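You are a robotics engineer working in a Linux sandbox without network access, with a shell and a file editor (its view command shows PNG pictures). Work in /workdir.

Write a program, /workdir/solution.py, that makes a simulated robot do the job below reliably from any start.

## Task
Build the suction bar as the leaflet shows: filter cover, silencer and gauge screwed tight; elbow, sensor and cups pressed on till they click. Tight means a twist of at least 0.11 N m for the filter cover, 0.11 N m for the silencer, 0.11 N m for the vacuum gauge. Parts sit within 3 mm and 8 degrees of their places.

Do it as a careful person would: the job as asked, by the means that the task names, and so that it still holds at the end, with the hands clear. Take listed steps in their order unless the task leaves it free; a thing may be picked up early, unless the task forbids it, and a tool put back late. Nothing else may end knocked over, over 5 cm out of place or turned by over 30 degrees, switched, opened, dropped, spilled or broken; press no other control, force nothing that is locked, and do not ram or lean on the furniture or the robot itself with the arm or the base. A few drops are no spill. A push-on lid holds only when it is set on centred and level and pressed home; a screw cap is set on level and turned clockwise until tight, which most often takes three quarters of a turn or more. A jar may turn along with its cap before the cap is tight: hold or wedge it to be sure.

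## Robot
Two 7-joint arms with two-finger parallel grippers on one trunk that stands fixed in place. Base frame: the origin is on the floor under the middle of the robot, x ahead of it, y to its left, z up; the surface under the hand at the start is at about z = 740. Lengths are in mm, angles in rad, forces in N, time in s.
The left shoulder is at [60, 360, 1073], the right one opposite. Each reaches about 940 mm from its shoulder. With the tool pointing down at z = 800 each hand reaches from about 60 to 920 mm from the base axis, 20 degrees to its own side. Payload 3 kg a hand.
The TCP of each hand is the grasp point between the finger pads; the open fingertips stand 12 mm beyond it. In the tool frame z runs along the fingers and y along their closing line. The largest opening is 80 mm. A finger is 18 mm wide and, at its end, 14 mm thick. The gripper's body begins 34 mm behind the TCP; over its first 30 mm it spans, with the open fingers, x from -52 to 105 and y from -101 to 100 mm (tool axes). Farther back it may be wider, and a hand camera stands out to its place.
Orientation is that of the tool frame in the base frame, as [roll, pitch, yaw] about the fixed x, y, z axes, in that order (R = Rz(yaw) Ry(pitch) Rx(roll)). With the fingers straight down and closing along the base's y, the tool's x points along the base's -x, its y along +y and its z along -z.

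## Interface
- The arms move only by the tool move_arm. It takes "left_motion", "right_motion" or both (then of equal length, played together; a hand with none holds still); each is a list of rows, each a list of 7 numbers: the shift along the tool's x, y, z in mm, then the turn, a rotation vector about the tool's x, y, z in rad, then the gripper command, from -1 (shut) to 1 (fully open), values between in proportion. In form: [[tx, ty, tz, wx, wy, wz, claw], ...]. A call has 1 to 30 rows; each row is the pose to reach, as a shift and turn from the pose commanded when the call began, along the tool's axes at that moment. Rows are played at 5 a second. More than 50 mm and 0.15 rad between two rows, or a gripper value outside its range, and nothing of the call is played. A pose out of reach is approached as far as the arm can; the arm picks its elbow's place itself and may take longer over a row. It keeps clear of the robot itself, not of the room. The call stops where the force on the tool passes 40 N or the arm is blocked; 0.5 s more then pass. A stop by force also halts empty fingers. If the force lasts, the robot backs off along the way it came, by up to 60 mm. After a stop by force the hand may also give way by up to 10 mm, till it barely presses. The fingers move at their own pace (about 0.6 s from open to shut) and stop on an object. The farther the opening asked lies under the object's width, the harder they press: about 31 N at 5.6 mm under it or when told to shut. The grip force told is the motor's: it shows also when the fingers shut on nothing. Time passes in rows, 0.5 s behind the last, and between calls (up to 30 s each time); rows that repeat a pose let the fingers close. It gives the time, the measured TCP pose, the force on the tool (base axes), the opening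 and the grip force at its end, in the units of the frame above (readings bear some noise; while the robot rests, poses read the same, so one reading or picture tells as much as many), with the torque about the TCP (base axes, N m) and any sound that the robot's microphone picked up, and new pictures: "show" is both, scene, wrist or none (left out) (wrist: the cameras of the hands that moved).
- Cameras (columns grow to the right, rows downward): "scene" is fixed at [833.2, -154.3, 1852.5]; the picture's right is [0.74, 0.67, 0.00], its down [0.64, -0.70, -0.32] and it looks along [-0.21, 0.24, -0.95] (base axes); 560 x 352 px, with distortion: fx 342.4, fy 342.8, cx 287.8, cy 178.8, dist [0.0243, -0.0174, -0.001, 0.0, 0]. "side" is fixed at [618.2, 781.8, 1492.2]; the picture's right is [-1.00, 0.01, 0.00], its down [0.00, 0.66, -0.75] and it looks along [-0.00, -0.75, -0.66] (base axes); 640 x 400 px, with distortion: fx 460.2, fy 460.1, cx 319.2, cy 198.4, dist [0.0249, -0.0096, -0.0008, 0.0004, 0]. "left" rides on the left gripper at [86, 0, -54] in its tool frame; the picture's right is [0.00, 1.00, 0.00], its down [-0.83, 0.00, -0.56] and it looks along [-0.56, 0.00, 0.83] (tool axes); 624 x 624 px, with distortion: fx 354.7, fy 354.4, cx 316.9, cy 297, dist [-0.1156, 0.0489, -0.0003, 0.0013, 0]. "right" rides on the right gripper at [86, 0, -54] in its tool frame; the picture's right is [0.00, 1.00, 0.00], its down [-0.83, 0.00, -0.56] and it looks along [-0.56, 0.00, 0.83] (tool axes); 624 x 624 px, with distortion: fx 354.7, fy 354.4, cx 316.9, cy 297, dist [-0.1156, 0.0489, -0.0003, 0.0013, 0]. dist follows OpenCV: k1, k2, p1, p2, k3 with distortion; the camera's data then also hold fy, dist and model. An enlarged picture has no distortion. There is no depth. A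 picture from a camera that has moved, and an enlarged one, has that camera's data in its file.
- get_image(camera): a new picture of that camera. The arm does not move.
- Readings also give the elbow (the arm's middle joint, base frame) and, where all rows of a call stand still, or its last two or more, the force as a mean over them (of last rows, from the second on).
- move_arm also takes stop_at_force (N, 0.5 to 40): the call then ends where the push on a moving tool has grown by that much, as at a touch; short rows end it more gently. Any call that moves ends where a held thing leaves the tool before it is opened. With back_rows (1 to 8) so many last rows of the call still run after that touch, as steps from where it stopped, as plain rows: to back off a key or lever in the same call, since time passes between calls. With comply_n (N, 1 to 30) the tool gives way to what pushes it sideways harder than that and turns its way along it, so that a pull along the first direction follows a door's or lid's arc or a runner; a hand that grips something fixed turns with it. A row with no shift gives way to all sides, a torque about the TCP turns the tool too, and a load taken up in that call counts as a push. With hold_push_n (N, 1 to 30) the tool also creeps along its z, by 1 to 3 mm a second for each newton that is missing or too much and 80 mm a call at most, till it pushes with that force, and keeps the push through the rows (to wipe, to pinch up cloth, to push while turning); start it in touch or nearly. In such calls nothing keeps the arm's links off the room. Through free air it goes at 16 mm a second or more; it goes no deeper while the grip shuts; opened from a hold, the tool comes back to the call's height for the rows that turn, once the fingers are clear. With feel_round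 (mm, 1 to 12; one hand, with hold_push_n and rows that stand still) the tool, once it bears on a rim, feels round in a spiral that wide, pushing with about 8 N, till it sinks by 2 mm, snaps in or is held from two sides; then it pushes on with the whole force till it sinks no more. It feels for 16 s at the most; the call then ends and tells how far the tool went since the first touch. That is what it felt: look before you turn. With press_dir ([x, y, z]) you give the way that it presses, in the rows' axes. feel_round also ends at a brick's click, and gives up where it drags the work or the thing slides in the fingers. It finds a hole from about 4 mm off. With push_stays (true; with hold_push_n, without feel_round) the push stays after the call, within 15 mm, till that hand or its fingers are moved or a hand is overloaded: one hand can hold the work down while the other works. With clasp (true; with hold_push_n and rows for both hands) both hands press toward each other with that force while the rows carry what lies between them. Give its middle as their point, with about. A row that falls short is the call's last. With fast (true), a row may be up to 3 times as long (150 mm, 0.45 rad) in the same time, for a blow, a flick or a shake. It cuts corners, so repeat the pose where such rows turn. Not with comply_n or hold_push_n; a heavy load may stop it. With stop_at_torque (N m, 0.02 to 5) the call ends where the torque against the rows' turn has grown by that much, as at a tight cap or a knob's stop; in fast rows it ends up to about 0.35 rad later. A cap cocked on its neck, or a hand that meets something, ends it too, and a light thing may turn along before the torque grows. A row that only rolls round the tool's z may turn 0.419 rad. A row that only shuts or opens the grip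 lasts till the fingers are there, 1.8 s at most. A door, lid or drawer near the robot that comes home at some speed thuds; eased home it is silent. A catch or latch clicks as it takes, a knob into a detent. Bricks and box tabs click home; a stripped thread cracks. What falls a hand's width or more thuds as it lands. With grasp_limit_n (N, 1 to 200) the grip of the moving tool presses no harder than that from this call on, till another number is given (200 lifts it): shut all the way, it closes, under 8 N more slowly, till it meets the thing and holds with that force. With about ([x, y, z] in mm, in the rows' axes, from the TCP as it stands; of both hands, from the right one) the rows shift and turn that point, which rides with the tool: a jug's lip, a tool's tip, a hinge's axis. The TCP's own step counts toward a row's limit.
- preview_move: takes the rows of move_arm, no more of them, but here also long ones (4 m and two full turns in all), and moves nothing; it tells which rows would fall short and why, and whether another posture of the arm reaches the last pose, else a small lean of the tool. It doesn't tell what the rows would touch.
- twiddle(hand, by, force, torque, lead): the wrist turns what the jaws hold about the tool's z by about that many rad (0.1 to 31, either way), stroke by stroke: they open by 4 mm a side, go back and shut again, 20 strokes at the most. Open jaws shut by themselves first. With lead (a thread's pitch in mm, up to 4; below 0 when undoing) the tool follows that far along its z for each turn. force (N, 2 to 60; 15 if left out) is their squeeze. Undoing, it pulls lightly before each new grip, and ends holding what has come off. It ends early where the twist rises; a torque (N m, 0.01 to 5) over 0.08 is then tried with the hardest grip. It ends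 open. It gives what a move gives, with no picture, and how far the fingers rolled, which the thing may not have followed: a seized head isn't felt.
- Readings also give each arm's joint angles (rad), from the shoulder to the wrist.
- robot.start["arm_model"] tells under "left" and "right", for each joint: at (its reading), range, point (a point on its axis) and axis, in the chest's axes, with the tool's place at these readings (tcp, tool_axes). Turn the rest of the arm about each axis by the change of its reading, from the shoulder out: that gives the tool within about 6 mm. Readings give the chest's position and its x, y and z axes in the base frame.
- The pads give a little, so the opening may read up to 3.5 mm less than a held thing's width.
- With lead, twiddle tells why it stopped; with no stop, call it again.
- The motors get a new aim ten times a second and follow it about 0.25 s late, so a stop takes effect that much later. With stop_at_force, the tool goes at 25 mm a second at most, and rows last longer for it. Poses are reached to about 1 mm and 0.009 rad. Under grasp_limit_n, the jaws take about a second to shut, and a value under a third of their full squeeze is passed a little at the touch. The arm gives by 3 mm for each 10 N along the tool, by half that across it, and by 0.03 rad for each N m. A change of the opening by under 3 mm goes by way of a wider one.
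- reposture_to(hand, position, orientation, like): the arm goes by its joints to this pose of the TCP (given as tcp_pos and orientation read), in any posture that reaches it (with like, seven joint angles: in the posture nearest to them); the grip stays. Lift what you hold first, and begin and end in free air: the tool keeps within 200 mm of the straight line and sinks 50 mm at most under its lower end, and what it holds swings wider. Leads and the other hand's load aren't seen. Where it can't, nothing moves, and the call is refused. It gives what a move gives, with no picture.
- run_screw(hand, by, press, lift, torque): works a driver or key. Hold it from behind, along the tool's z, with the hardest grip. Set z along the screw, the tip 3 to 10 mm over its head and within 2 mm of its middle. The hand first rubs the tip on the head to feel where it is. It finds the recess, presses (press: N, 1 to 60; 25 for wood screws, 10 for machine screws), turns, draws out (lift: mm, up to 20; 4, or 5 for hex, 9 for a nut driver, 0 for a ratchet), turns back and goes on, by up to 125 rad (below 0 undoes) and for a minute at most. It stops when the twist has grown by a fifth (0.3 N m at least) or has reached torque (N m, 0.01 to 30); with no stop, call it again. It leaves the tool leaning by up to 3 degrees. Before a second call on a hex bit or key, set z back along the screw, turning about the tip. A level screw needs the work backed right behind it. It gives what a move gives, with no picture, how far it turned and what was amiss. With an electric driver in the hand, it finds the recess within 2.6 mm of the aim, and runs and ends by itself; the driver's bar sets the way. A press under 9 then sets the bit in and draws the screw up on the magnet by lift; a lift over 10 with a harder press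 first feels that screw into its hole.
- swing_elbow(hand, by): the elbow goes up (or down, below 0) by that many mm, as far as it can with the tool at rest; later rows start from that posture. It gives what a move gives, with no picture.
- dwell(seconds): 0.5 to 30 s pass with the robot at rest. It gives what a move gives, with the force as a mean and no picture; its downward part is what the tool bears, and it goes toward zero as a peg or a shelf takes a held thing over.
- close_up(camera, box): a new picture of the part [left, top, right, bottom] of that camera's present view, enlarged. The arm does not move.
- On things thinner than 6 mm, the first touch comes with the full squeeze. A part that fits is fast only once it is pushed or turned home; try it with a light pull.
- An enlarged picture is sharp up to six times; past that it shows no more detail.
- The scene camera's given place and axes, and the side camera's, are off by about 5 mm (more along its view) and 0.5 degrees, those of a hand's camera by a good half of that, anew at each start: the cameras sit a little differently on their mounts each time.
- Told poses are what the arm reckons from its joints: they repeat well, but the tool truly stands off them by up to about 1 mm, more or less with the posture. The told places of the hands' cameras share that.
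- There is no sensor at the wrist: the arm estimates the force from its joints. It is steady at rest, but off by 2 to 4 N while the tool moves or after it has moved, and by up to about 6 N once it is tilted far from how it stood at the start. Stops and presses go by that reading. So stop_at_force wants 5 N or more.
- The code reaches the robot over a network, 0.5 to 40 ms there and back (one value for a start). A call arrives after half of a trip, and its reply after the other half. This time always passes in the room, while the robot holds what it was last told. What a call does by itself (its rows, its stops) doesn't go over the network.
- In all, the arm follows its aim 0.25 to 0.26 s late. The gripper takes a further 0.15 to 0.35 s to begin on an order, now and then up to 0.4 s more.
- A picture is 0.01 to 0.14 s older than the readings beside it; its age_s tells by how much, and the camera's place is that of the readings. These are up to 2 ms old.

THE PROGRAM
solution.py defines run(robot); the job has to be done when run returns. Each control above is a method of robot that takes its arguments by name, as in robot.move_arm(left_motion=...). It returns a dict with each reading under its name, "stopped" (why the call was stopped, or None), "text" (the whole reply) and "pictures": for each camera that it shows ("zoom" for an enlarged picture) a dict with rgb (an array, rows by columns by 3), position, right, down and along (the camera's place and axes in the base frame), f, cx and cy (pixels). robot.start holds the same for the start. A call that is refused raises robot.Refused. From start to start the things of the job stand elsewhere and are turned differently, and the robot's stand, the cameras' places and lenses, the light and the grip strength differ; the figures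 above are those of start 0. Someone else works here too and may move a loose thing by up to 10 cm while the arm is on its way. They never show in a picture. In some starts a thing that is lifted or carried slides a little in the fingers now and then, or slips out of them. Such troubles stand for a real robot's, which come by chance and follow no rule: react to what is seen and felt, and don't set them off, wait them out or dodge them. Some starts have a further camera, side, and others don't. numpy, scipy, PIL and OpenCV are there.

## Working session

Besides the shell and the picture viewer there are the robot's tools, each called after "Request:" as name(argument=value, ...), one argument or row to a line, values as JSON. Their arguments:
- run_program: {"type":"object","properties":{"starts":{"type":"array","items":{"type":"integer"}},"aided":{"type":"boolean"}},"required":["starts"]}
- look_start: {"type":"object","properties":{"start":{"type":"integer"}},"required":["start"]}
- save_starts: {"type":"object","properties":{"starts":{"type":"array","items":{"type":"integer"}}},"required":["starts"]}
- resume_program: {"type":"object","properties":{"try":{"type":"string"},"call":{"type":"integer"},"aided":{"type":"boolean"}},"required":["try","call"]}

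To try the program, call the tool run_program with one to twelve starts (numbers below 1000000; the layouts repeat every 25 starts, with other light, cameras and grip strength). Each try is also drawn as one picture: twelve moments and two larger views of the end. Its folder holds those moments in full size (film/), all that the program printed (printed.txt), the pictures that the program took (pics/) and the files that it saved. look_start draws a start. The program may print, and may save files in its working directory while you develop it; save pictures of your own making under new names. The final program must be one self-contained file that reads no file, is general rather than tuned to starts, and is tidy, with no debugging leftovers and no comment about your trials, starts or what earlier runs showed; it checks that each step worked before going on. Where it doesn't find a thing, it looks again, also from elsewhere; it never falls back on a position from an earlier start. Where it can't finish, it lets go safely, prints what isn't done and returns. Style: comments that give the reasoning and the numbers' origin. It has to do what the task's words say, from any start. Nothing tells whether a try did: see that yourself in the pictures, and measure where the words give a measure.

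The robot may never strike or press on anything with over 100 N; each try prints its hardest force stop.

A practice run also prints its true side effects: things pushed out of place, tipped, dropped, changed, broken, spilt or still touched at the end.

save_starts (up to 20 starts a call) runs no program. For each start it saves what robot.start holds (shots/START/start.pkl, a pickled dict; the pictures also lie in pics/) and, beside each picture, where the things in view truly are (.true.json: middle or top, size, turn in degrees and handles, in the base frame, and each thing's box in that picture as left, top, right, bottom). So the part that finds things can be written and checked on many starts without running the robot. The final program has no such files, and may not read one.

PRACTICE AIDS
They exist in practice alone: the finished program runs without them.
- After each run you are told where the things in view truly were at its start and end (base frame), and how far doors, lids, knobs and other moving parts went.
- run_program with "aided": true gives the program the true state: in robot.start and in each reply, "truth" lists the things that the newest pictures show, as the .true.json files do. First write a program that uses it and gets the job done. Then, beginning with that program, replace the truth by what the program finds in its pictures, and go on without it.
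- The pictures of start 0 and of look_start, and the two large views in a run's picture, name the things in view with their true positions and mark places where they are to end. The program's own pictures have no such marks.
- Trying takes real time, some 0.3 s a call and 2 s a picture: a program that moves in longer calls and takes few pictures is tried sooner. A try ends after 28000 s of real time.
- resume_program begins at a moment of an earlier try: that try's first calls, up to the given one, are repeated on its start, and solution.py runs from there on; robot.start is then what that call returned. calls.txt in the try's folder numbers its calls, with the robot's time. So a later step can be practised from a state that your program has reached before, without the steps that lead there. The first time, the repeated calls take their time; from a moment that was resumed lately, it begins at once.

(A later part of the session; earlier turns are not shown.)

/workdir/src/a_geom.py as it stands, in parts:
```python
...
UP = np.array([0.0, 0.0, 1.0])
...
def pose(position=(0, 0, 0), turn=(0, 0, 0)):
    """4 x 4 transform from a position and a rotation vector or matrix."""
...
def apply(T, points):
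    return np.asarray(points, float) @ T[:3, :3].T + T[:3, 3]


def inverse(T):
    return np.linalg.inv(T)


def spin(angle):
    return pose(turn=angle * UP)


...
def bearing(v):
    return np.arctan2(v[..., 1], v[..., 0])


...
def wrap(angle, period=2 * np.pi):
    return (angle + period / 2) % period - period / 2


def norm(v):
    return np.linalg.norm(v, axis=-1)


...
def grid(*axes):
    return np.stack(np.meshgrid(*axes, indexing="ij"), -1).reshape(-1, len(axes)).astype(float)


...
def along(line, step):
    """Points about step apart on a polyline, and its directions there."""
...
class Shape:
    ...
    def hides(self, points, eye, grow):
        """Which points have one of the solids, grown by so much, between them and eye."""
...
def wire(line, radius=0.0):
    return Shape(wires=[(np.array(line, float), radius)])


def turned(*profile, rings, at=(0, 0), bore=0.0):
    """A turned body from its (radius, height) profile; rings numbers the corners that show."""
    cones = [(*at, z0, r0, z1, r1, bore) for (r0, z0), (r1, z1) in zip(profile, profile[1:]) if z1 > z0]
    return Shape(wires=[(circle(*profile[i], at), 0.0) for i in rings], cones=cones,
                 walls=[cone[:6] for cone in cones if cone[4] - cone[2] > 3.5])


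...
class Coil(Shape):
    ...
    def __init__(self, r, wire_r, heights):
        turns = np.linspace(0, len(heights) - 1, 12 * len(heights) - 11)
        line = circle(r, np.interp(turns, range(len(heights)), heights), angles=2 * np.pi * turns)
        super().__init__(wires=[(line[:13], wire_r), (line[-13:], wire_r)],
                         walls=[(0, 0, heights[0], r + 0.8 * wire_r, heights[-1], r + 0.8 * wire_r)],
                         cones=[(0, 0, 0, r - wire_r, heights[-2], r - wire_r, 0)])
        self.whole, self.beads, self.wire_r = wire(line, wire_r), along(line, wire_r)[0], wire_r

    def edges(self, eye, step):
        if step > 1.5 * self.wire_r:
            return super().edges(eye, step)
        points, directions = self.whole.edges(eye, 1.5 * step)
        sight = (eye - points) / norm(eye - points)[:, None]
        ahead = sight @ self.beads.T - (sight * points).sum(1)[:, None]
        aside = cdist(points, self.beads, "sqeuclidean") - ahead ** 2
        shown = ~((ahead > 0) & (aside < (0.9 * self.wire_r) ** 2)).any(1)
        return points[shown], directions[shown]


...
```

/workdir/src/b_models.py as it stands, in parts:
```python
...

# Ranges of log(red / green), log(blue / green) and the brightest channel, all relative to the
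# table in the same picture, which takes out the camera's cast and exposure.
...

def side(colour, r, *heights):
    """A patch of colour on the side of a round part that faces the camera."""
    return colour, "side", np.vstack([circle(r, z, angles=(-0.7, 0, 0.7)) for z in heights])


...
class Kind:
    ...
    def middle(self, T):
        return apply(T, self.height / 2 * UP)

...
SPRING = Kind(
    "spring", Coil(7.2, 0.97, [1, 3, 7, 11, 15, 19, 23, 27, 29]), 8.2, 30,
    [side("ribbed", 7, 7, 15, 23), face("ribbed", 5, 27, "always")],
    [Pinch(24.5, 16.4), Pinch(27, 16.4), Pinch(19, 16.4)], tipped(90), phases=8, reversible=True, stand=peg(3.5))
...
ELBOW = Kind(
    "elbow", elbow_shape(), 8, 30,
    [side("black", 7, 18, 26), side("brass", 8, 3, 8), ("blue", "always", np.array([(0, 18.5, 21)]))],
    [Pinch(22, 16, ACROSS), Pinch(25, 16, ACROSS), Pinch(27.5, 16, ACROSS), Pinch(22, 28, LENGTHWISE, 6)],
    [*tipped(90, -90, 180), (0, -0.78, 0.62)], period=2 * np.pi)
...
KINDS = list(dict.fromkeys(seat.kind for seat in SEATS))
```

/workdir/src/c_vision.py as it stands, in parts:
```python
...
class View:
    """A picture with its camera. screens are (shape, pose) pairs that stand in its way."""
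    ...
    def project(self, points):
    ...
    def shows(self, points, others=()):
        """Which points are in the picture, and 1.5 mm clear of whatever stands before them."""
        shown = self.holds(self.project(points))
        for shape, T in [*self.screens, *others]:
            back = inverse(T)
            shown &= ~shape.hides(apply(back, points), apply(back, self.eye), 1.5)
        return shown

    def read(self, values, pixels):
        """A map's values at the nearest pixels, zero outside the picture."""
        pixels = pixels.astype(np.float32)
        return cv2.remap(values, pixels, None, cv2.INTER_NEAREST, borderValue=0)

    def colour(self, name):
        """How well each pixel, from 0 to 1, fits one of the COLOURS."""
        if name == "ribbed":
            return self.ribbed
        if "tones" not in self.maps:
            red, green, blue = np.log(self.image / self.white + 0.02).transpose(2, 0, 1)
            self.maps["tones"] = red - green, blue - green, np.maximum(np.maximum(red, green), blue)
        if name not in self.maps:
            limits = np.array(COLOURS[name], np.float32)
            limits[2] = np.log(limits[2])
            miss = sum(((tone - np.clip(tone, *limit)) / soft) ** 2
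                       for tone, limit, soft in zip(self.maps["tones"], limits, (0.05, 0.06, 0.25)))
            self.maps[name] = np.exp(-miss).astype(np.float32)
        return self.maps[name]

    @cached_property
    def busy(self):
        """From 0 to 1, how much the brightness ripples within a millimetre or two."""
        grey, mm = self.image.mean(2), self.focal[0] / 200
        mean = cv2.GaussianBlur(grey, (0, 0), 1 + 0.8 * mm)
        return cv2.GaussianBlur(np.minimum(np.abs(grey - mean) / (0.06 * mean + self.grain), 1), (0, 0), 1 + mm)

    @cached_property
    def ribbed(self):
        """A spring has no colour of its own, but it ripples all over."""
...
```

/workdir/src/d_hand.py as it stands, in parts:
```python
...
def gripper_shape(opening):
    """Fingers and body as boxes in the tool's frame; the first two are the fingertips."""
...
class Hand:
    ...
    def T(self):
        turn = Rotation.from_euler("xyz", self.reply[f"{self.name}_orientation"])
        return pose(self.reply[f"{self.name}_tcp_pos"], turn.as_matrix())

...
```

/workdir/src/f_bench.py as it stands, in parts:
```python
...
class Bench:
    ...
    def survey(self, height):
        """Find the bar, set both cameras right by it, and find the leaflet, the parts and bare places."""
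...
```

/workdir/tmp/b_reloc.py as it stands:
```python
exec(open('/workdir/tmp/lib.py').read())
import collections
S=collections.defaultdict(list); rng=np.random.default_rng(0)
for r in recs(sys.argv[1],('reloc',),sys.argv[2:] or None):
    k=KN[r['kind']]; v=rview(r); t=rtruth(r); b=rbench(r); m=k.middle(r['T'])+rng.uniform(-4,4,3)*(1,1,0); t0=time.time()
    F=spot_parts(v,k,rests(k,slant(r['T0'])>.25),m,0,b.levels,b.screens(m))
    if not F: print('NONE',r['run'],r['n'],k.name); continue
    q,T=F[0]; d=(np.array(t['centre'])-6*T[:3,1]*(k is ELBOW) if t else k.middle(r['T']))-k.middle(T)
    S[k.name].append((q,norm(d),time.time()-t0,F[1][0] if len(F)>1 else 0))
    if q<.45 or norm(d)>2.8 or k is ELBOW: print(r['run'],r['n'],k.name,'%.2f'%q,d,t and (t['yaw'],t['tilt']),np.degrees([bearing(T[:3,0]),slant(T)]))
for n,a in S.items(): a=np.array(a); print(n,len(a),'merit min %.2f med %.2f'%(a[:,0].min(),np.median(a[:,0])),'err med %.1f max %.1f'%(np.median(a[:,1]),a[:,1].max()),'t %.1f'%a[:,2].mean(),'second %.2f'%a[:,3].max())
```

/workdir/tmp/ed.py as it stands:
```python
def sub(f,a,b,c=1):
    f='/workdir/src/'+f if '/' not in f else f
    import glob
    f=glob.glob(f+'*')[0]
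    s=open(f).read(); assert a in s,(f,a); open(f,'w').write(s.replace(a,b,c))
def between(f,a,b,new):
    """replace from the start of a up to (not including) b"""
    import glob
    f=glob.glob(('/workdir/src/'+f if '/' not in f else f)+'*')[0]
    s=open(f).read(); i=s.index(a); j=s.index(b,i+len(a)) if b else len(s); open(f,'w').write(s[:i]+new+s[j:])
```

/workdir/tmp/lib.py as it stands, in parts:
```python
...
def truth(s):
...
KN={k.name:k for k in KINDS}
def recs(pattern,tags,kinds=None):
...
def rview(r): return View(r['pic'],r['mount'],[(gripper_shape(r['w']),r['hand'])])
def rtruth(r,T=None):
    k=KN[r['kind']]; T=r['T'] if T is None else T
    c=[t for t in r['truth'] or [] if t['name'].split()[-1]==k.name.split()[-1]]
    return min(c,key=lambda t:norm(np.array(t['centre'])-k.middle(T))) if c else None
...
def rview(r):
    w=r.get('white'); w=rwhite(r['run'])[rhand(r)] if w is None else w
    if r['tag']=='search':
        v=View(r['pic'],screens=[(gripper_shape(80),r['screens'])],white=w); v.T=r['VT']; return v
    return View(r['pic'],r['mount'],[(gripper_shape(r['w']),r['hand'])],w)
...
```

View /workdir/tmp/a.png

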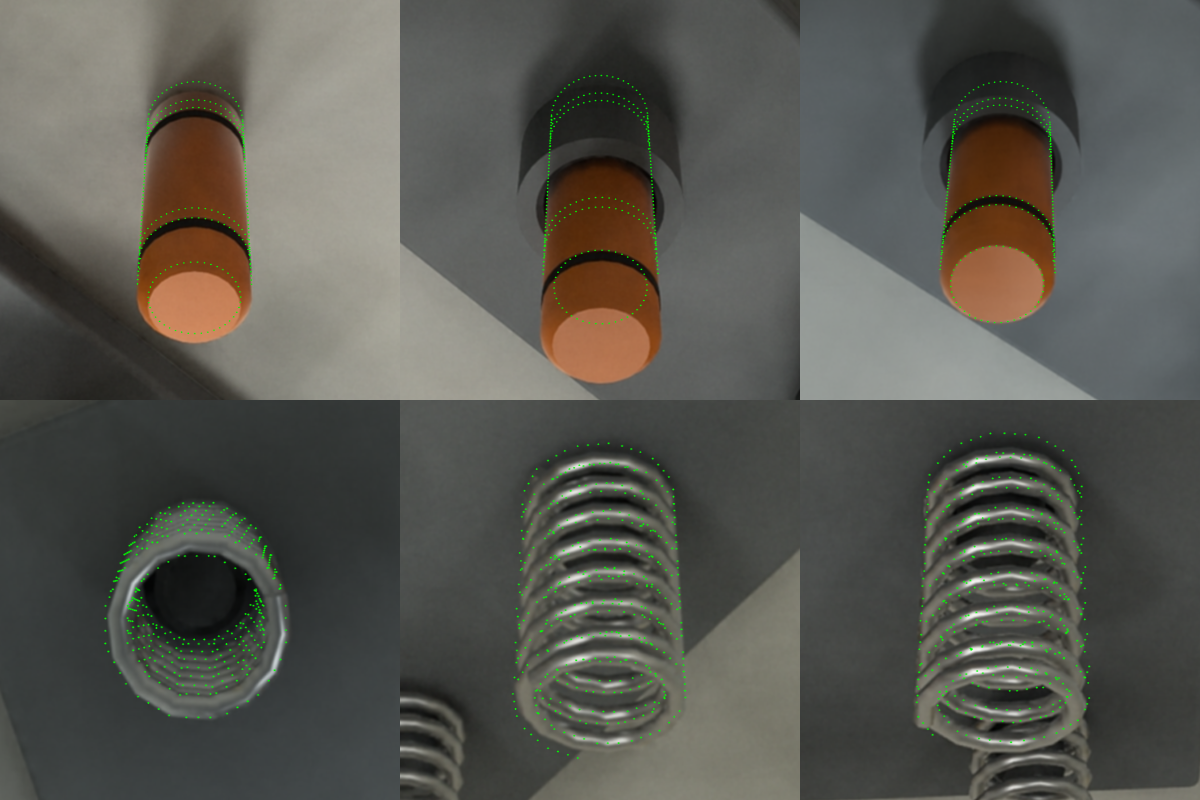

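```bash
cd /workdir && cat > tmp/col2.py <<'EOF'
exec(open('/workdir/tmp/lib.py').read())
import collections
S=collections.defaultdict(list)
def hsv(v): 
    h=cv2.cvtColor((v.image/v.white+0.02).astype(np.float32),cv2.COLOR_RGB2HSV); return h
def add(v,k,T):
    eye=apply(inverse(T),v.eye); H=hsv(v)
    for c,w,p in k.patches:
        if w=='side': p=apply(spin(bearing(eye)),p)
        P=apply(T,p); ok=v.shows(P)
        if ok.any(): S[k.name,c,w]+=list(v.read(H,v.project(P[ok])[None])[0])
for r in recs('015*',('reloc',)):
    k=KN[r['kind']]; t=rtruth(r)
    if t and norm(np.array(t['centre'])-k.middle(r['T']))>(8 if k is ELBOW else 3): continue
    add(rview(r),k,r['T'])
M=pickle.load(open('tmp/mounts.pkl','rb'))
for s in (1,5,9,13,16,22):
  for e in pickle.load(open(f'runs/010_start{s}/survey.pkl','rb')):
    if e['tag']!='survey': continue
    v=View(e['pic'],M[s][e['hand']],[(gripper_shape(e['w']),e['T'])])
    P=grid([775,805,850],np.linspace(-110,210,9),[770]); P=P[v.shows(P)]
    if len(P): S['bar','red','']+=list(v.read(hsv(v),v.project(P)[None])[0])
    for n,c,a in truth(s):
        k=[k for k in KINDS if k.name.endswith(n)][0]
        if norm(c-v.eye)<380: add(v,k,pose(c,(a+np.pi/2)*UP))
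for key,a in sorted(S.items()):
    a=np.array(a); a[:,0]=(a[:,0]+60)%360-60; p=np.percentile(a,[4,50,96],axis=0).T
    print(key,len(a),'H',p[0].round(),'S',p[1],'V',p[2])
EOF
python tmp/col2.py
```

```text
('bar', 'red', '') 474 H [-2.  3. 32.] S [0.08 0.58 0.62] V [0.2  0.62 0.73]
('bush', 'brass', 'side') 258 H [38. 42. 50.] S [0.08 0.48 0.64] V [0.24 0.36 0.55]
('bush', 'brass', 'top') 258 H [39. 40. 60.] S [0.31 0.58 0.64] V [0.52 0.71 1.61]
('bush', 'hole', 'top') 258 H [ 29.  41. 137.] S [0.05 0.67 0.83] V [0.07 0.18 0.31]
('cup', 'blue', 'side') 138 H [218. 219. 221.] S [0.64 0.74 0.79] V [0.48 0.67 0.95]
('cup', 'blue', 'top') 138 H [218. 219. 221.] S [0.64 0.74 0.79] V [0.53 0.68 0.89]
('ejector cartridge', 'orange', 'side') 108 H [22. 25. 27.] S [0.59 0.79 0.86] V [0.49 0.68 0.95]
('ejector cartridge', 'orange', 'top') 108 H [20. 25. 26.] S [0.5  0.77 0.82] V [0.8  1.08 1.36]
('elbow', 'black', 'side') 96 H [ -7. 217. 280.] S [0.01 0.04 0.1 ] V [0.13 0.2  0.27]
('elbow', 'blue', 'always') 16 H [150. 221. 230.] S [0.03 0.58 0.68] V [0.2  0.59 0.92]
('elbow', 'brass', 'side') 96 H [ 38.  42. 225.] S [0.07 0.48 0.64] V [0.27 0.35 0.44]
('filter', 'hole', 'top') 102 H [ 26.  48. 127.] S [0.01 0.04 0.11] V [0.23 0.38 0.52]
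('filter', 'white', 'side') 153 H [24. 39. 95.] S [0.01 0.03 0.12] V [0.47 0.7  0.96]
('filter', 'white', 'top') 102 H [ 7. 35. 45.] S [0.01 0.03 0.05] V [0.87 1.11 1.23]
('filter cover', 'black', 'side') 63 H [ 76. 212. 258.] S [0.03 0.08 0.17] V [0.07 0.15 0.25]
('filter cover', 'pale blue', 'side') 126 H [207. 213. 218.] S [0.12 0.19 0.25] V [0.38 0.54 0.63]
('filter cover', 'pale blue', 'top') 126 H [213. 214. 216.] S [0.22 0.26 0.28] V [0.59 0.69 0.77]
('gauge', 'hole', 'top') 96 H [  8.  30. 249.] S [0.02 0.06 0.17] V [0.22 0.56 1.08]
('gauge', 'steel', 'side') 48 H [ 57. 209. 223.] S [0.01 0.05 0.11] V [0.33 0.46 0.71]
('gauge', 'white', 'top') 93 H [  2.  34. 103.] S [0.01 0.02 0.07] V [0.88 1.13 1.32]
('sensor', 'hole', 'top') 102 H [-12. 101. 269.] S [0.01 0.05 0.53] V [0.19 0.25 0.43]
('sensor', 'yellow', 'side') 113 H [51. 53. 54.] S [0.66 0.78 0.85] V [0.47 0.74 1.  ]
('silencer', 'black', 'side') 144 H [  9. 209. 258.] S [0.01 0.05 0.14] V [0.11 0.18 0.28]
('silencer', 'black', 'top') 96 H [-33.  56. 240.] S [0.   0.04 0.1 ] V [0.18 0.25 0.43]
('silencer', 'grey', 'top') 96 H [35. 43. 61.] S [0.04 0.05 0.09] V [0.56 0.75 0.9 ]
('spring', 'ribbed', 'always') 234 H [ 15. 184. 248.] S [0.01 0.02 0.06] V [0.22 0.57 1.04]
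('spring', 'ribbed', 'side') 351 H [ 21. 213. 254.] S [0.01 0.03 0.06] V [0.34 0.61 1.01]
```

```bash
cd /workdir && python - <<'EOF'
exec(open('/workdir/tmp/ed.py').read())
between('b_','# Ranges of log(red','def side(','''# Hue in degrees, and ranges of saturation and brightness. All are taken relative to the table,
# which takes out a camera's cast and exposure.
COLOURS = {
    "red": (2, (0.35, 1), (0.15, 1.3)),
    "orange": (24, (0.3, 1), (0.35, 1.8)),
    "brass": (41, (0.22, 0.8), (0.2, 1.8)),
    "yellow": (53, (0.45, 1), (0.35, 1.7)),
    "blue": (219, (0.4, 1), (0.2, 1.4)),
    "pale blue": (213, (0.14, 0.34), (0.33, 1.1)),
    "black": (None, (0, 0.2), (0.01, 0.3)),
    "grey": (None, (0, 0.12), (0.4, 1.1)),
    "steel": (None, (0, 0.13), (0.25, 1.8)),
    "white": (None, (0, 0.11), (0.55, 2.0)),
    "dark": (None, (0, 1), (0.01, 0.6)),
}


''')
sub('b_','"hole"','"dark"',99)
between('c_','        if "tones" not in self.maps:','    @cached_property\n    def busy','''        if name not in self.maps:
            hue, saturations, brightnesses = COLOURS[name]
            h, s, v = self.tones
            miss = ((s - np.clip(s, *saturations)) / 0.05) ** 2 + (np.log(v / np.clip(v, *brightnesses)) / 0.25) ** 2
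            if hue is not None:
                miss += ((np.abs(wrap(h - hue, 360)) - 5).clip(0) / 4) ** 2
            self.maps[name] = np.exp(-miss).astype(np.float32)
        return self.maps[name]

    @cached_property
    def tones(self):
        return cv2.split(cv2.cvtColor((self.image / self.white + 0.02).astype(np.float32), cv2.COLOR_RGB2HSV))

''')
between('a_','        self.whole, self.beads','        sight = (eye','''        self.whole, self.beads, self.wire_r = wire(line, wire_r), along(line, wire_r)[0], wire_r
        self.tube = turned((r + wire_r / 2, heights[1]), (r + wire_r / 2, heights[-2]), rings=[], bore=r - wire_r / 2)

    def edges(self, eye, step):
        if step > 1.5 * self.wire_r:
            return super().edges(eye, step)
        points, directions = self.whole.edges(eye, step)
        # Where turns lie before turns, edges match nearly anywhere, so only every fourth point counts.
        inner = self.tube.hides(points, eye, 0) | self.tube.hides(points, 2 * points - eye, 0)
        counted = ~inner | (np.arange(len(points)) % 4 == 0)
        points, directions = points[counted], directions[counted]
''')
sub('/workdir/tmp/b_reloc.py',"or k is ELBOW:","or (k is SPRING and t['tilt']<5 and abs(wrap(t['yaw']-np.degrees(bearing(T[:3,0])),360))>45):")
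EOF
OMP_NUM_THREADS=1 python tmp/b_reloc.py '015*'
```

```text
015_13 24 spring 0.59 [1.69 0.45 0.03] (-113.0, 0) [-178.02    0.02]
015_16 38 spring 0.59 [-1.68 -0.16  0.13] (-87.0, 0) [-134.58    0.01]
015_16 79 spring 0.59 [ 0.62 -0.5   0.15] (-85.0, 0) [-140.36    0.04]
015_16 93 spring 0.58 [-1.76  0.03  0.12] (-87.0, 0) [130.47   0.03]
015_16 385 cup 0.56 [ 2.91  0.66 -0.25] (-88.0, 0) [0.47 0.14]
015_22 29 spring 0.54 [-0.91 -0.96  0.2 ] (-79.0, 0) [-140.11    0.01]
015_22 43 spring 0.54 [-2.69  1.08  0.2 ] (-98.0, 0) [92.18  0.02]
015_22 63 spring 0.58 [-2.45 -0.34  0.16] (-71.0, 0) [138.71   0.02]
015_22 77 spring 0.59 [-0.94 -0.1   0.2 ] (-79.0, 0) [-138.3     0.01]
015_22 91 spring 0.56 [-0.63 -1.27  0.2 ] (-79.0, 0) [42.4   0.01]
015_22 105 spring 0.59 [-0.81 -0.32  0.19] (-79.0, 0) [135.2    0.02]
015_22 223 ejector cartridge 0.81 [-2.95  1.84  0.17] (-98.0, 0) [1.3  0.01]
spring 19 merit min 0.54 med 0.59 err med 1.4 max 2.9 t 0.3 second 0.00
bush 18 merit min 0.63 med 0.83 err med 1.4 max 2.6 t 0.2 second 0.00
filter 4 merit min 0.84 med 0.86 err med 1.7 max 2.0 t 0.3 second 0.00
ejector cartridge 7 merit min 0.81 med 0.92 err med 1.4 max 3.5 t 0.3 second 0.00
filter cover 4 merit min 0.80 med 0.83 err med 1.7 max 2.4 t 0.3 second 0.00
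silencer 4 merit min 0.72 med 0.75 err med 0.1 max 0.1 t 0.3 second 0.00
gauge 3 merit min 0.62 med 0.81 err med 0.1 max 0.1 t 0.3 second 0.00
sensor 5 merit min 0.94 med 0.97 err med 0.0 max 1.5 t 1.0 second 0.00
elbow 3 merit min 0.74 med 0.82 err med 1.5 max 1.7 t 1.1 second 0.00
cup 15 merit min 0.56 med 0.86 err med 1.2 max 3.0 t 0.3 second 0.00
```

```bash
cd /workdir && ls && wc -l src/* && cat mk.sh && cat src/a_geom.py src/b_models.py
```

```text
mk.sh
pics
runs
shots
solution.py
src
start0
tmp
  235 src/a_geom.py
  182 src/b_models.py
  360 src/c_vision.py
  186 src/d_hand.py
  171 src/e_plan.py
  223 src/f_bench.py
  259 src/g_job.py
 1616 total
#!/bin/bash
# mk.sh [tail files]: join the sources into solution.py
cd /workdir
python - "$@" <<'PY'
import sys,glob
s='\n\n\n'.join(open(f).read().strip('\n') for f in sorted(glob.glob('src/[a-z]_*.py')))+'\n'
for f in sys.argv[1:]: s+=open(f).read()
open('solution.py','w').write(s); compile(s,'solution.py','exec'); print(s.count('\n'),'lines')
PY
"""Builds the suction bar.

Everything is found by matching edge models of the kit to the pictures of the hand cameras.
Each part is measured before it is gripped, again in the fingers over its seat, and once more
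after it has been let go. A part that is not where it should be is searched for, stood up again
if it has fallen, and fitted anew. Lengths are in mm, angles in rad, forces in N.
"""
import itertools
from dataclasses import dataclass
from functools import cached_property

import cv2
import numpy as np
from scipy.optimize import least_squares
from scipy.spatial import KDTree
from scipy.spatial.distance import cdist
from scipy.spatial.transform import Rotation

UP = np.array([0.0, 0.0, 1.0])


class Trouble(Exception):
    """A step did not give what it should; the message says what was seen or felt."""


# ------------------------------------------------------------------ geometry

def pose(position=(0, 0, 0), turn=(0, 0, 0)):
    """4 x 4 transform from a position and a rotation vector or matrix."""
    T = np.eye(4)
    turn = np.array(turn, float)
    T[:3, :3] = turn if turn.ndim == 2 else Rotation.from_rotvec(turn).as_matrix()
    T[:3, 3] = position
    return T


def apply(T, points):
    return np.asarray(points, float) @ T[:3, :3].T + T[:3, 3]


def inverse(T):
    return np.linalg.inv(T)


def spin(angle):
    return pose(turn=angle * UP)


def rotvec(T):
    return Rotation.from_matrix(T[:3, :3]).as_rotvec()


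def bearing(v):
    return np.arctan2(v[..., 1], v[..., 0])


def slant(T):
    """Angle between a pose's z axis and the vertical."""
    return float(np.arccos(np.clip(T[2, 2], -1, 1)))


def wrap(angle, period=2 * np.pi):
    return (angle + period / 2) % period - period / 2


def norm(v):
    return np.linalg.norm(v, axis=-1)


def around(count):
    return np.arange(count) * 2 * np.pi / count


def span(half, step):
    return np.arange(-int(half / step), int(half / step) + 1) * float(step)


def grid(*axes):
    return np.stack(np.meshgrid(*axes, indexing="ij"), -1).reshape(-1, len(axes)).astype(float)


def circle(r, z, at=(0, 0), angles=np.linspace(0, 2 * np.pi, 73)):
    angles = np.asarray(angles, float)
    return np.c_[at[0] + r * np.cos(angles), at[1] + r * np.sin(angles), z + 0 * angles]


def along(line, step):
    """Points about step apart on a polyline, and its directions there."""
    legs = np.diff(line, axis=0)
    lengths = norm(legs)
    ends = np.cumsum(lengths)
    count = max(2, int(ends[-1] / step))
    way = (np.arange(count) + 0.5) * ends[-1] / count
    leg = np.searchsorted(ends, way)
    directions = legs[leg] / lengths[leg, None]
    return np.asarray(line)[leg + 1] - directions * (ends[leg] - way)[:, None], directions


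class Shape:
    """A thing as a camera sees it: edges to look for, and solids that hide edges."""

    def __init__(self, wires=(), walls=(), cones=(), boxes=()):
        self.wires = list(wires)  # polyline and radius: 0 is a sharp edge, more a rounded one
        self.walls = list(walls)  # upright cones whose outline shows: x, y, z0, r0, z1, r1
        self.cones = list(cones)  # solid, given like walls and with the radius of a bore
        self.boxes = list(boxes)  # solid: lowest corner, highest corner

    def __add__(self, other):
        return Shape(self.wires + other.wires, self.walls + other.walls,
                     self.cones + other.cones, self.boxes + other.boxes)

    def edges(self, eye, step):
        """Points about step apart on the edges that show from eye, and their directions."""
        edges = []
        for line, radius in self.wires:
            points, directions = along(line, step)
            aside = np.cross(directions, eye - points)
            aside /= norm(aside)[:, None] + 1e-9
            edges += [(points + r * aside, directions) for r in {-radius, radius}]
        for x, y, z0, r0, z1, r1 in self.walls:
            # The outline runs where the line of sight grazes the cone.
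            toward = eye[:2] - (x, y)
            cosine = (r0 + (r1 - r0) * (eye[2] - z0) / (z1 - z0)) / (norm(toward) + 1e-9)
            if abs(cosine) < 1:
                angles = bearing(toward) + np.arccos(cosine) * np.array([-1, 1])
                edges += [along(line, step) for line in
                          zip(circle(r0, z0, (x, y), angles), circle(r1, z1, (x, y), angles))]
        points, directions = (np.vstack(column) for column in zip(*edges))
        shown = ~self.hides(points, eye, -0.15)
        return points[shown], directions[shown]

    def hides(self, points, eye, grow):
        """Which points have one of the solids, grown by so much, between them and eye."""
        ray = eye - points
        ray[np.abs(ray) < 1e-9] = 1e-9
        hidden = np.zeros(len(points), bool)
        for low, high in self.boxes:
            a = (np.subtract(low, grow) - points) / ray
            b = (np.add(high, grow) - points) / ray
            hidden |= np.minimum(a, b).max(1).clip(0) < np.maximum(a, b).min(1).clip(None, 1)
        for x, y, z0, r0, z1, r1, bore in self.cones:
            a = (z0 - grow - points[:, 2]) / ray[:, 2]
            b = (z1 + grow - points[:, 2]) / ray[:, 2]
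            t0, t1 = np.minimum(a, b).clip(0), np.maximum(a, b).clip(None, 1)
            # Between the end planes, (distance from the axis)^2 - radius^2 is a parabola in t.
            slope = (r1 - r0) / (z1 - z0)
            r, dr = r0 + grow + slope * (points[:, 2] - z0), slope * ray[:, 2]
            off = points[:, :2] - (x, y)
            A = (ray[:, :2] ** 2).sum(1) - dr ** 2
            B = (ray[:, :2] * off).sum(1) - r * dr
            C = (off ** 2).sum(1) - r ** 2
            t = np.array([t0, t1, np.clip(-B / np.maximum(A, 1e-9), t0, t1)])
            through = norm(off + t[:2, :, None] * ray[:, :2]).max(0) < bore - grow
            hidden |= (t0 < t1) & ((A * t * t + 2 * B * t + C).min(0) < 0) & ~through
        return hidden

    @cached_property
    def cloud(self):
        """Points about 5 mm apart all over the thing, for keeping clear of it."""
        points = [along(line, 5)[0] + radius * way
                  for line, radius in self.wires for way in np.r_[np.eye(3), -np.eye(3)][:6 if radius else 1]]
        for x, y, z0, r0, z1, r1 in {*(cone[:6] for cone in self.cones), *self.walls}:
            angles = around(4 * max(3, int(max(r0, r1) / 3)))
            points += [circle(r0 + t * (r1 - r0), z0 + t * (z1 - z0), (x, y), angles)
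                       for t in np.linspace(0, 1, 2 + int((z1 - z0) / 7))]
        for low, high in self.boxes:
            sides = [np.linspace(a, b, 2 + int((b - a) / 10)) for a, b in zip(low, high)]
            points.append(grid(sides[0], sides[1], high[2:]))
        return np.vstack(points)


def wire(line, radius=0.0):
    return Shape(wires=[(np.array(line, float), radius)])


def turned(*profile, rings, at=(0, 0), bore=0.0):
    """A turned body from its (radius, height) profile; rings numbers the corners that show."""
    cones = [(*at, z0, r0, z1, r1, bore) for (r0, z0), (r1, z1) in zip(profile, profile[1:]) if z1 > z0]
    return Shape(wires=[(circle(*profile[i], at), 0.0) for i in rings], cones=cones,
                 walls=[cone[:6] for cone in cones if cone[4] - cone[2] > 3.5])


def rings(*circles):
    """Sharp round edges about the axis, each given by radius and height."""
    return Shape(wires=[(circle(r, z), 0.0) for r, z in circles])


class Coil(Shape):
    """A wound wire that passes the given heights turn by turn. From afar only its outline counts."""

    def __init__(self, r, wire_r, heights):
        turns = np.linspace(0, len(heights) - 1, 12 * len(heights) - 11)
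        line = circle(r, np.interp(turns, range(len(heights)), heights), angles=2 * np.pi * turns)
        super().__init__(wires=[(line[:13], wire_r), (line[-13:], wire_r)],
                         walls=[(0, 0, heights[0], r + 0.8 * wire_r, heights[-1], r + 0.8 * wire_r)],
                         cones=[(0, 0, 0, r - wire_r, heights[-2], r - wire_r, 0)])
        self.whole, self.beads, self.wire_r = wire(line, wire_r), along(line, wire_r)[0], wire_r
        self.tube = turned((r + wire_r / 2, heights[1]), (r + wire_r / 2, heights[-2]), rings=[], bore=r - wire_r / 2)

    def edges(self, eye, step):
        if step > 1.5 * self.wire_r:
            return super().edges(eye, step)
        points, directions = self.whole.edges(eye, step)
        # Where turns lie before turns, edges match nearly anywhere, so only every fourth point counts.
        inner = self.tube.hides(points, eye, 0) | self.tube.hides(points, 2 * points - eye, 0)
        counted = ~inner | (np.arange(len(points)) % 4 == 0)
        points, directions = points[counted], directions[counted]
        sight = (eye - points) / norm(eye - points)[:, None]
        ahead = sight @ self.beads.T - (sight * points).sum(1)[:, None]
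        aside = cdist(points, self.beads, "sqeuclidean") - ahead ** 2
        shown = ~((ahead > 0) & (aside < (0.9 * self.wire_r) ** 2)).any(1)
        return points[shown], directions[shown]


def rectangle(half_x, half_y, z, at=(0, 0)):
    return [(at[0] + i * half_x, at[1] + j * half_y, z)
            for i, j in ((-1, -1), (1, -1), (1, 1), (-1, 1), (-1, -1))]


def hexagon(r, z, at):
    return wire(circle(r, z, at, np.linspace(0, 2 * np.pi, 7)))


def block(half_x, half_y, z0, z1, at=(0, 0)):
    return Shape(boxes=[((at[0] - half_x, at[1] - half_y, z0), (at[0] + half_x, at[1] + half_y, z1))])


def rounded_block(half_x, half_y, height, r):
    """A block on z = 0 whose twelve edges are rounded with radius r."""
    x, y = half_x - r, half_y - r
    low, high = rectangle(x, y, r), rectangle(x, y, height - r)
    solid = block(half_x, y, r, height - r) + block(x, half_y, r, height - r) + block(x, y, 0, height)
    return sum((wire(line, r) for line in (low, high, *zip(low[:4], high[:4]))), solid)


# ---------------------------------------------------------------- the things
# Sizes are those of the kit, in mm, measured in enlarged pictures. A part's frame has its
# origin in the middle of its foot. The bar's lies on the table under its middle, with x from
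# the row of ports to the row of stems and y toward the air port.

TABLE = 740.0  # height of the table as the task gives it; the bar's pose refines it
TRAY = 8.0     # thickness of the trays

STEMS = [(24, 90.5 * (1.5 - i)) for i in range(4)]  # "4 x 90.5" is printed on the bar
AIR_PORT, FILTER_PORT, EJECTOR_PORT, GAUGE_PORT, SENSOR_PORT = (
    (-22, y) for y in (150, 82, 0, -82, -150))
BAR_SIZE, STEM_TOP = (100, 360, 30), 93
BAR = sum(
    (turned((4.96, 34), (4.96, 91.65), (3.63, STEM_TOP), at=at, rings=[1, 2]) + hexagon(11.1, 34, at)
     for at in STEMS),
    rounded_block(BAR_SIZE[0] / 2, BAR_SIZE[1] / 2, BAR_SIZE[2], 2)
    + turned((4, 30), (4, 40), (3, 41), at=AIR_PORT, rings=[0, 1, 2])
    + turned((14.1, 30), (14.1, 38.5), (4, 40), (4, 53), (3, 54), at=FILTER_PORT, rings=[3, 4])
    + turned((10.8, 30), (10.8, 47), (9.8, 48), at=EJECTOR_PORT, rings=[1])
    + turned((5, 33), (5, 42), (4, 44), at=GAUGE_PORT, rings=[2]) + hexagon(8.06, 33, GAUGE_PORT)
    + wire(rectangle(14.36, 18.3, 36.65, SENSOR_PORT)) + wire(rectangle(14.36, 18.3, 30, SENSOR_PORT))
    + block(14.36, 18.3, 30, 36.65, SENSOR_PORT))


def leaflet_shape():
    """The lines of the leaflet: an A3 board that leans back by 30 degrees, with two rows of five panels."""
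    lines = [[(0, y, 14), (0, y, 277)] for y in np.linspace(-201.3, 201.3, 6)]
    lines += [[(0, -210, z), (0, 210, z)] for z in (6, 145, 277, 303)]
    return sum((wire(apply(LEAFLET_LEAN, line)) for line in lines), Shape())


LEAFLET_LEAN = pose(turn=(0, np.radians(30), 0))
LEAFLET = leaflet_shape()

# Hue in degrees, and ranges of saturation and brightness. All are taken relative to the table,
# which takes out a camera's cast and exposure.
COLOURS = {
    "red": (2, (0.35, 1), (0.15, 1.3)),
    "orange": (24, (0.3, 1), (0.35, 1.8)),
    "brass": (41, (0.22, 0.8), (0.2, 1.8)),
    "yellow": (53, (0.45, 1), (0.35, 1.7)),
    "blue": (219, (0.4, 1), (0.2, 1.4)),
    "pale blue": (213, (0.14, 0.34), (0.33, 1.1)),
    "black": (None, (0, 0.2), (0.01, 0.3)),
    "grey": (None, (0, 0.12), (0.4, 1.1)),
    "steel": (None, (0, 0.13), (0.25, 1.8)),
    "white": (None, (0, 0.11), (0.55, 2.0)),
    "dark": (None, (0, 1), (0.01, 0.6)),
}


def side(colour, r, *heights):
    """A patch of colour on the side of a round part that faces the camera."""
    return colour, "side", np.vstack([circle(r, z, angles=(-0.7, 0, 0.7)) for z in heights])


def face(colour, r, z, where="top"):
    """A ring of colour that shows from the part's top, from its foot, or always."""
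    return colour, where, circle(r, z, angles=around(6))


def tipped(*degrees):
    """What points up, in a part's frame, when it is tipped about its y axis by each of the angles."""
    return [(np.sin(angle), 0, np.cos(angle)) for angle in np.radians(degrees)]


@dataclass
class Pinch:
    """A place where the pads can hold a part."""
    height: float
    width: float
    line: tuple = None   # the closing line in the part's frame; None where the part is round
    middle: float = 0.0  # how far along that line the middle lies off the axis


@dataclass(eq=False)
class Kind:
    """A kind of part: what it looks like, how it can be held and how it can lie."""
    name: str
    shape: Shape
    radius: float
    height: float
    patches: list              # its colours, the most telling one first
    pinches: list              # the best one first
    ups: list                  # what may point up, in its frame, after a fall
    period: float = 0.0        # where its turn matters: the turn after which it is the same again
    phases: int = 1            # where it does not: how many turns must still be tried to match its edges
    reversible: bool = False   # both ends are alike
    stand: Shape = None        # the peg or holder that it has on its tray

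    def middle(self, T):
        return apply(T, self.height / 2 * UP)

    def lowest(self, T):
        return apply(T, self.shape.cloud)[:, 2].min()


def elbow_shape():
    """The spout points along y, as the leaflet shows it on the bar."""
    shape = turned((8, 0), (8, 13), (8, 27), (6, 30), rings=[0, 1, 3]) + rings((4.3, 0))
    for y0, y1, r in ((8, 17, 6.5), (17, 20, 7)):
        shape += wire([(0, y0, 21), (0, y1, 21)], r) + wire(circle(7, y1)[:, [0, 2, 1]] + 21 * UP)
    return shape + block(4.5, 6.5, 16.5, 25.5, (0, 13.5))


def peg(r):
    return turned((r, 0), (r, 11), rings=[])


ACROSS, LENGTHWISE = (1, 0, 0), (0, 1, 0)
SPRING = Kind(
    "spring", Coil(7.2, 0.97, [1, 3, 7, 11, 15, 19, 23, 27, 29]), 8.2, 30,
    [side("ribbed", 7, 7, 15, 23), face("ribbed", 5, 27, "always")],
    [Pinch(24.5, 16.4), Pinch(27, 16.4), Pinch(19, 16.4)], tipped(90), phases=8, reversible=True, stand=peg(3.5))
BUSH = Kind(
    "bush", turned((10, 0), (10, 18), rings=[0, 1], bore=5.3)
    + rings((6.15, 0), (5.33, 0.8), (5.33, 17.2), (6.15, 18)), 10, 18,
    [side("brass", 10, 5, 13), face("brass", 8, 18), face("dark", 1.5, 18)],
    [Pinch(13, 20), Pinch(15, 20)], tipped(90), reversible=True, stand=peg(4))
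FILTER = Kind(
    "filter", turned((10, 0), (10, 26), rings=[0, 1], bore=4.5) + rings((5.2, 0), (5.2, 26)), 10, 26,
    [side("white", 10, 6, 13, 20), face("white", 7.5, 26), face("dark", 1, 26)],
    [Pinch(19, 20), Pinch(22, 20)], tipped(90), reversible=True, stand=peg(4))
CARTRIDGE = Kind(
    "ejector cartridge", turned((4.8, 0), (6, 1.3), (6, 34.5), (4.8, 36), rings=[0, 1, 3])
    + rings((6, 5.7), (6, 7.5), (6, 28.2), (6, 30)), 6, 36,
    [side("orange", 6, 19, 24), face("orange", 3, 36)],
    [Pinch(28.5, 12), Pinch(31, 12), Pinch(22, 12)], tipped(90), stand=peg(8))
COVER = Kind(
    "filter cover", turned((18.5, 0), (18.5, 12), (17.5, 12), (17.5, 41), rings=[0, 2, 3]), 17.5, 42,
    [side("pale blue", 17.5, 26, 35), face("pale blue", 10, 42), side("black", 18.5, 5)],
    [Pinch(33, 35), Pinch(36, 35), Pinch(23, 35)], tipped(91.5, 180))
SILENCER = Kind(
    "silencer", turned((15, 0), (15, 36), (13, 38), rings=[0, 1, 2]) + rings((10, 38.15)), 15, 38,
    [side("black", 15, 8, 18, 28), face("grey", 6, 38), face("black", 12.5, 38)],
    [Pinch(28, 30), Pinch(31, 30), Pinch(20, 30)], tipped(90, 180))
GAUGE = Kind(
    "gauge", turned((9, 0), (9, 14), (20, 15), (20, 31), (19, 32), rings=[0, 2, 3, 4]) + rings((17.8, 32.2)), 20, 32,
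    [face("white", 10, 32), face("dark", 0.5, 33), side("steel", 20, 23)],
    [Pinch(28, 40), Pinch(23, 40)], tipped(53.5, 90, 180))
SENSOR = Kind(
    "sensor", rounded_block(11, 15, 32, 1.5) + wire(rectangle(8, 12, 32.1)), 15, 32,
    [side("yellow", 11, 8, 16), face("dark", 5.5, 32)],
    [Pinch(z, width, line) for z in (26, 29, 18) for width, line in ((30, LENGTHWISE), (22, ACROSS))],
    [*tipped(90, 180), LENGTHWISE], period=np.pi)
ELBOW = Kind(
    "elbow", elbow_shape(), 8, 30,
    [side("black", 7, 18, 26), side("brass", 8, 3, 8), ("blue", "always", np.array([(0, 18.5, 21)]))],
    [Pinch(22, 16, ACROSS), Pinch(25, 16, ACROSS), Pinch(27.5, 16, ACROSS), Pinch(22, 28, LENGTHWISE, 6)],
    [*tipped(90, -90, 180), (0, -0.78, 0.62)], period=2 * np.pi)
CUP = Kind(
    "cup", turned((11, 0), (11, 15), (20, 19), (13, 22), (26, 33), (26, 35), rings=[0, 2, 4, 5])
    + rings((24, 35), (5.5, 0)), 26, 35,
    [side("blue", 12, 20, 30), face("blue", 22, 34)],
    [Pinch(33, 52), Pinch(6, 22)], tipped(65.5, 180))


@dataclass(eq=False)
class Seat:
    """Where a part belongs on the bar; heights are those of the part's foot."""
    kind: Kind
    at: tuple
    entry: float       # where it begins to pass over, or into, what is there
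    home: float        # where it ends
    joint: str = "slide"
    lead: float = 0.0  # pitch of its thread
    drop: float = 0.0  # how far it is left to slide down by itself, which gives the hand room


THREAD_TURNS = 3  # each of the three threads is this many turns long

# The leaflet's steps 2 to 8, in its order.
SEATS = [
    *(Seat(SPRING, at, STEM_TOP, 34, drop=12) for at in STEMS),
    *(Seat(BUSH, at, STEM_TOP, 64, drop=2) for at in STEMS),
    Seat(FILTER, FILTER_PORT, 54, 40, drop=1), Seat(CARTRIDGE, EJECTOR_PORT, 48, 30, drop=1),
    Seat(COVER, FILTER_PORT, 66, 30, "screw", 1.5), Seat(SILENCER, EJECTOR_PORT, 66, 38, "screw", 1.5),
    Seat(GAUGE, GAUGE_PORT, 44, 33, "screw", 1.0),
    Seat(SENSOR, SENSOR_PORT, 37, 30, "click"), Seat(ELBOW, AIR_PORT, 41, 30, "click"),
    *(Seat(CUP, at, STEM_TOP, 82.5, "click") for at in reversed(STEMS)),
]
KINDS = list(dict.fromkeys(seat.kind for seat in SEATS))
```

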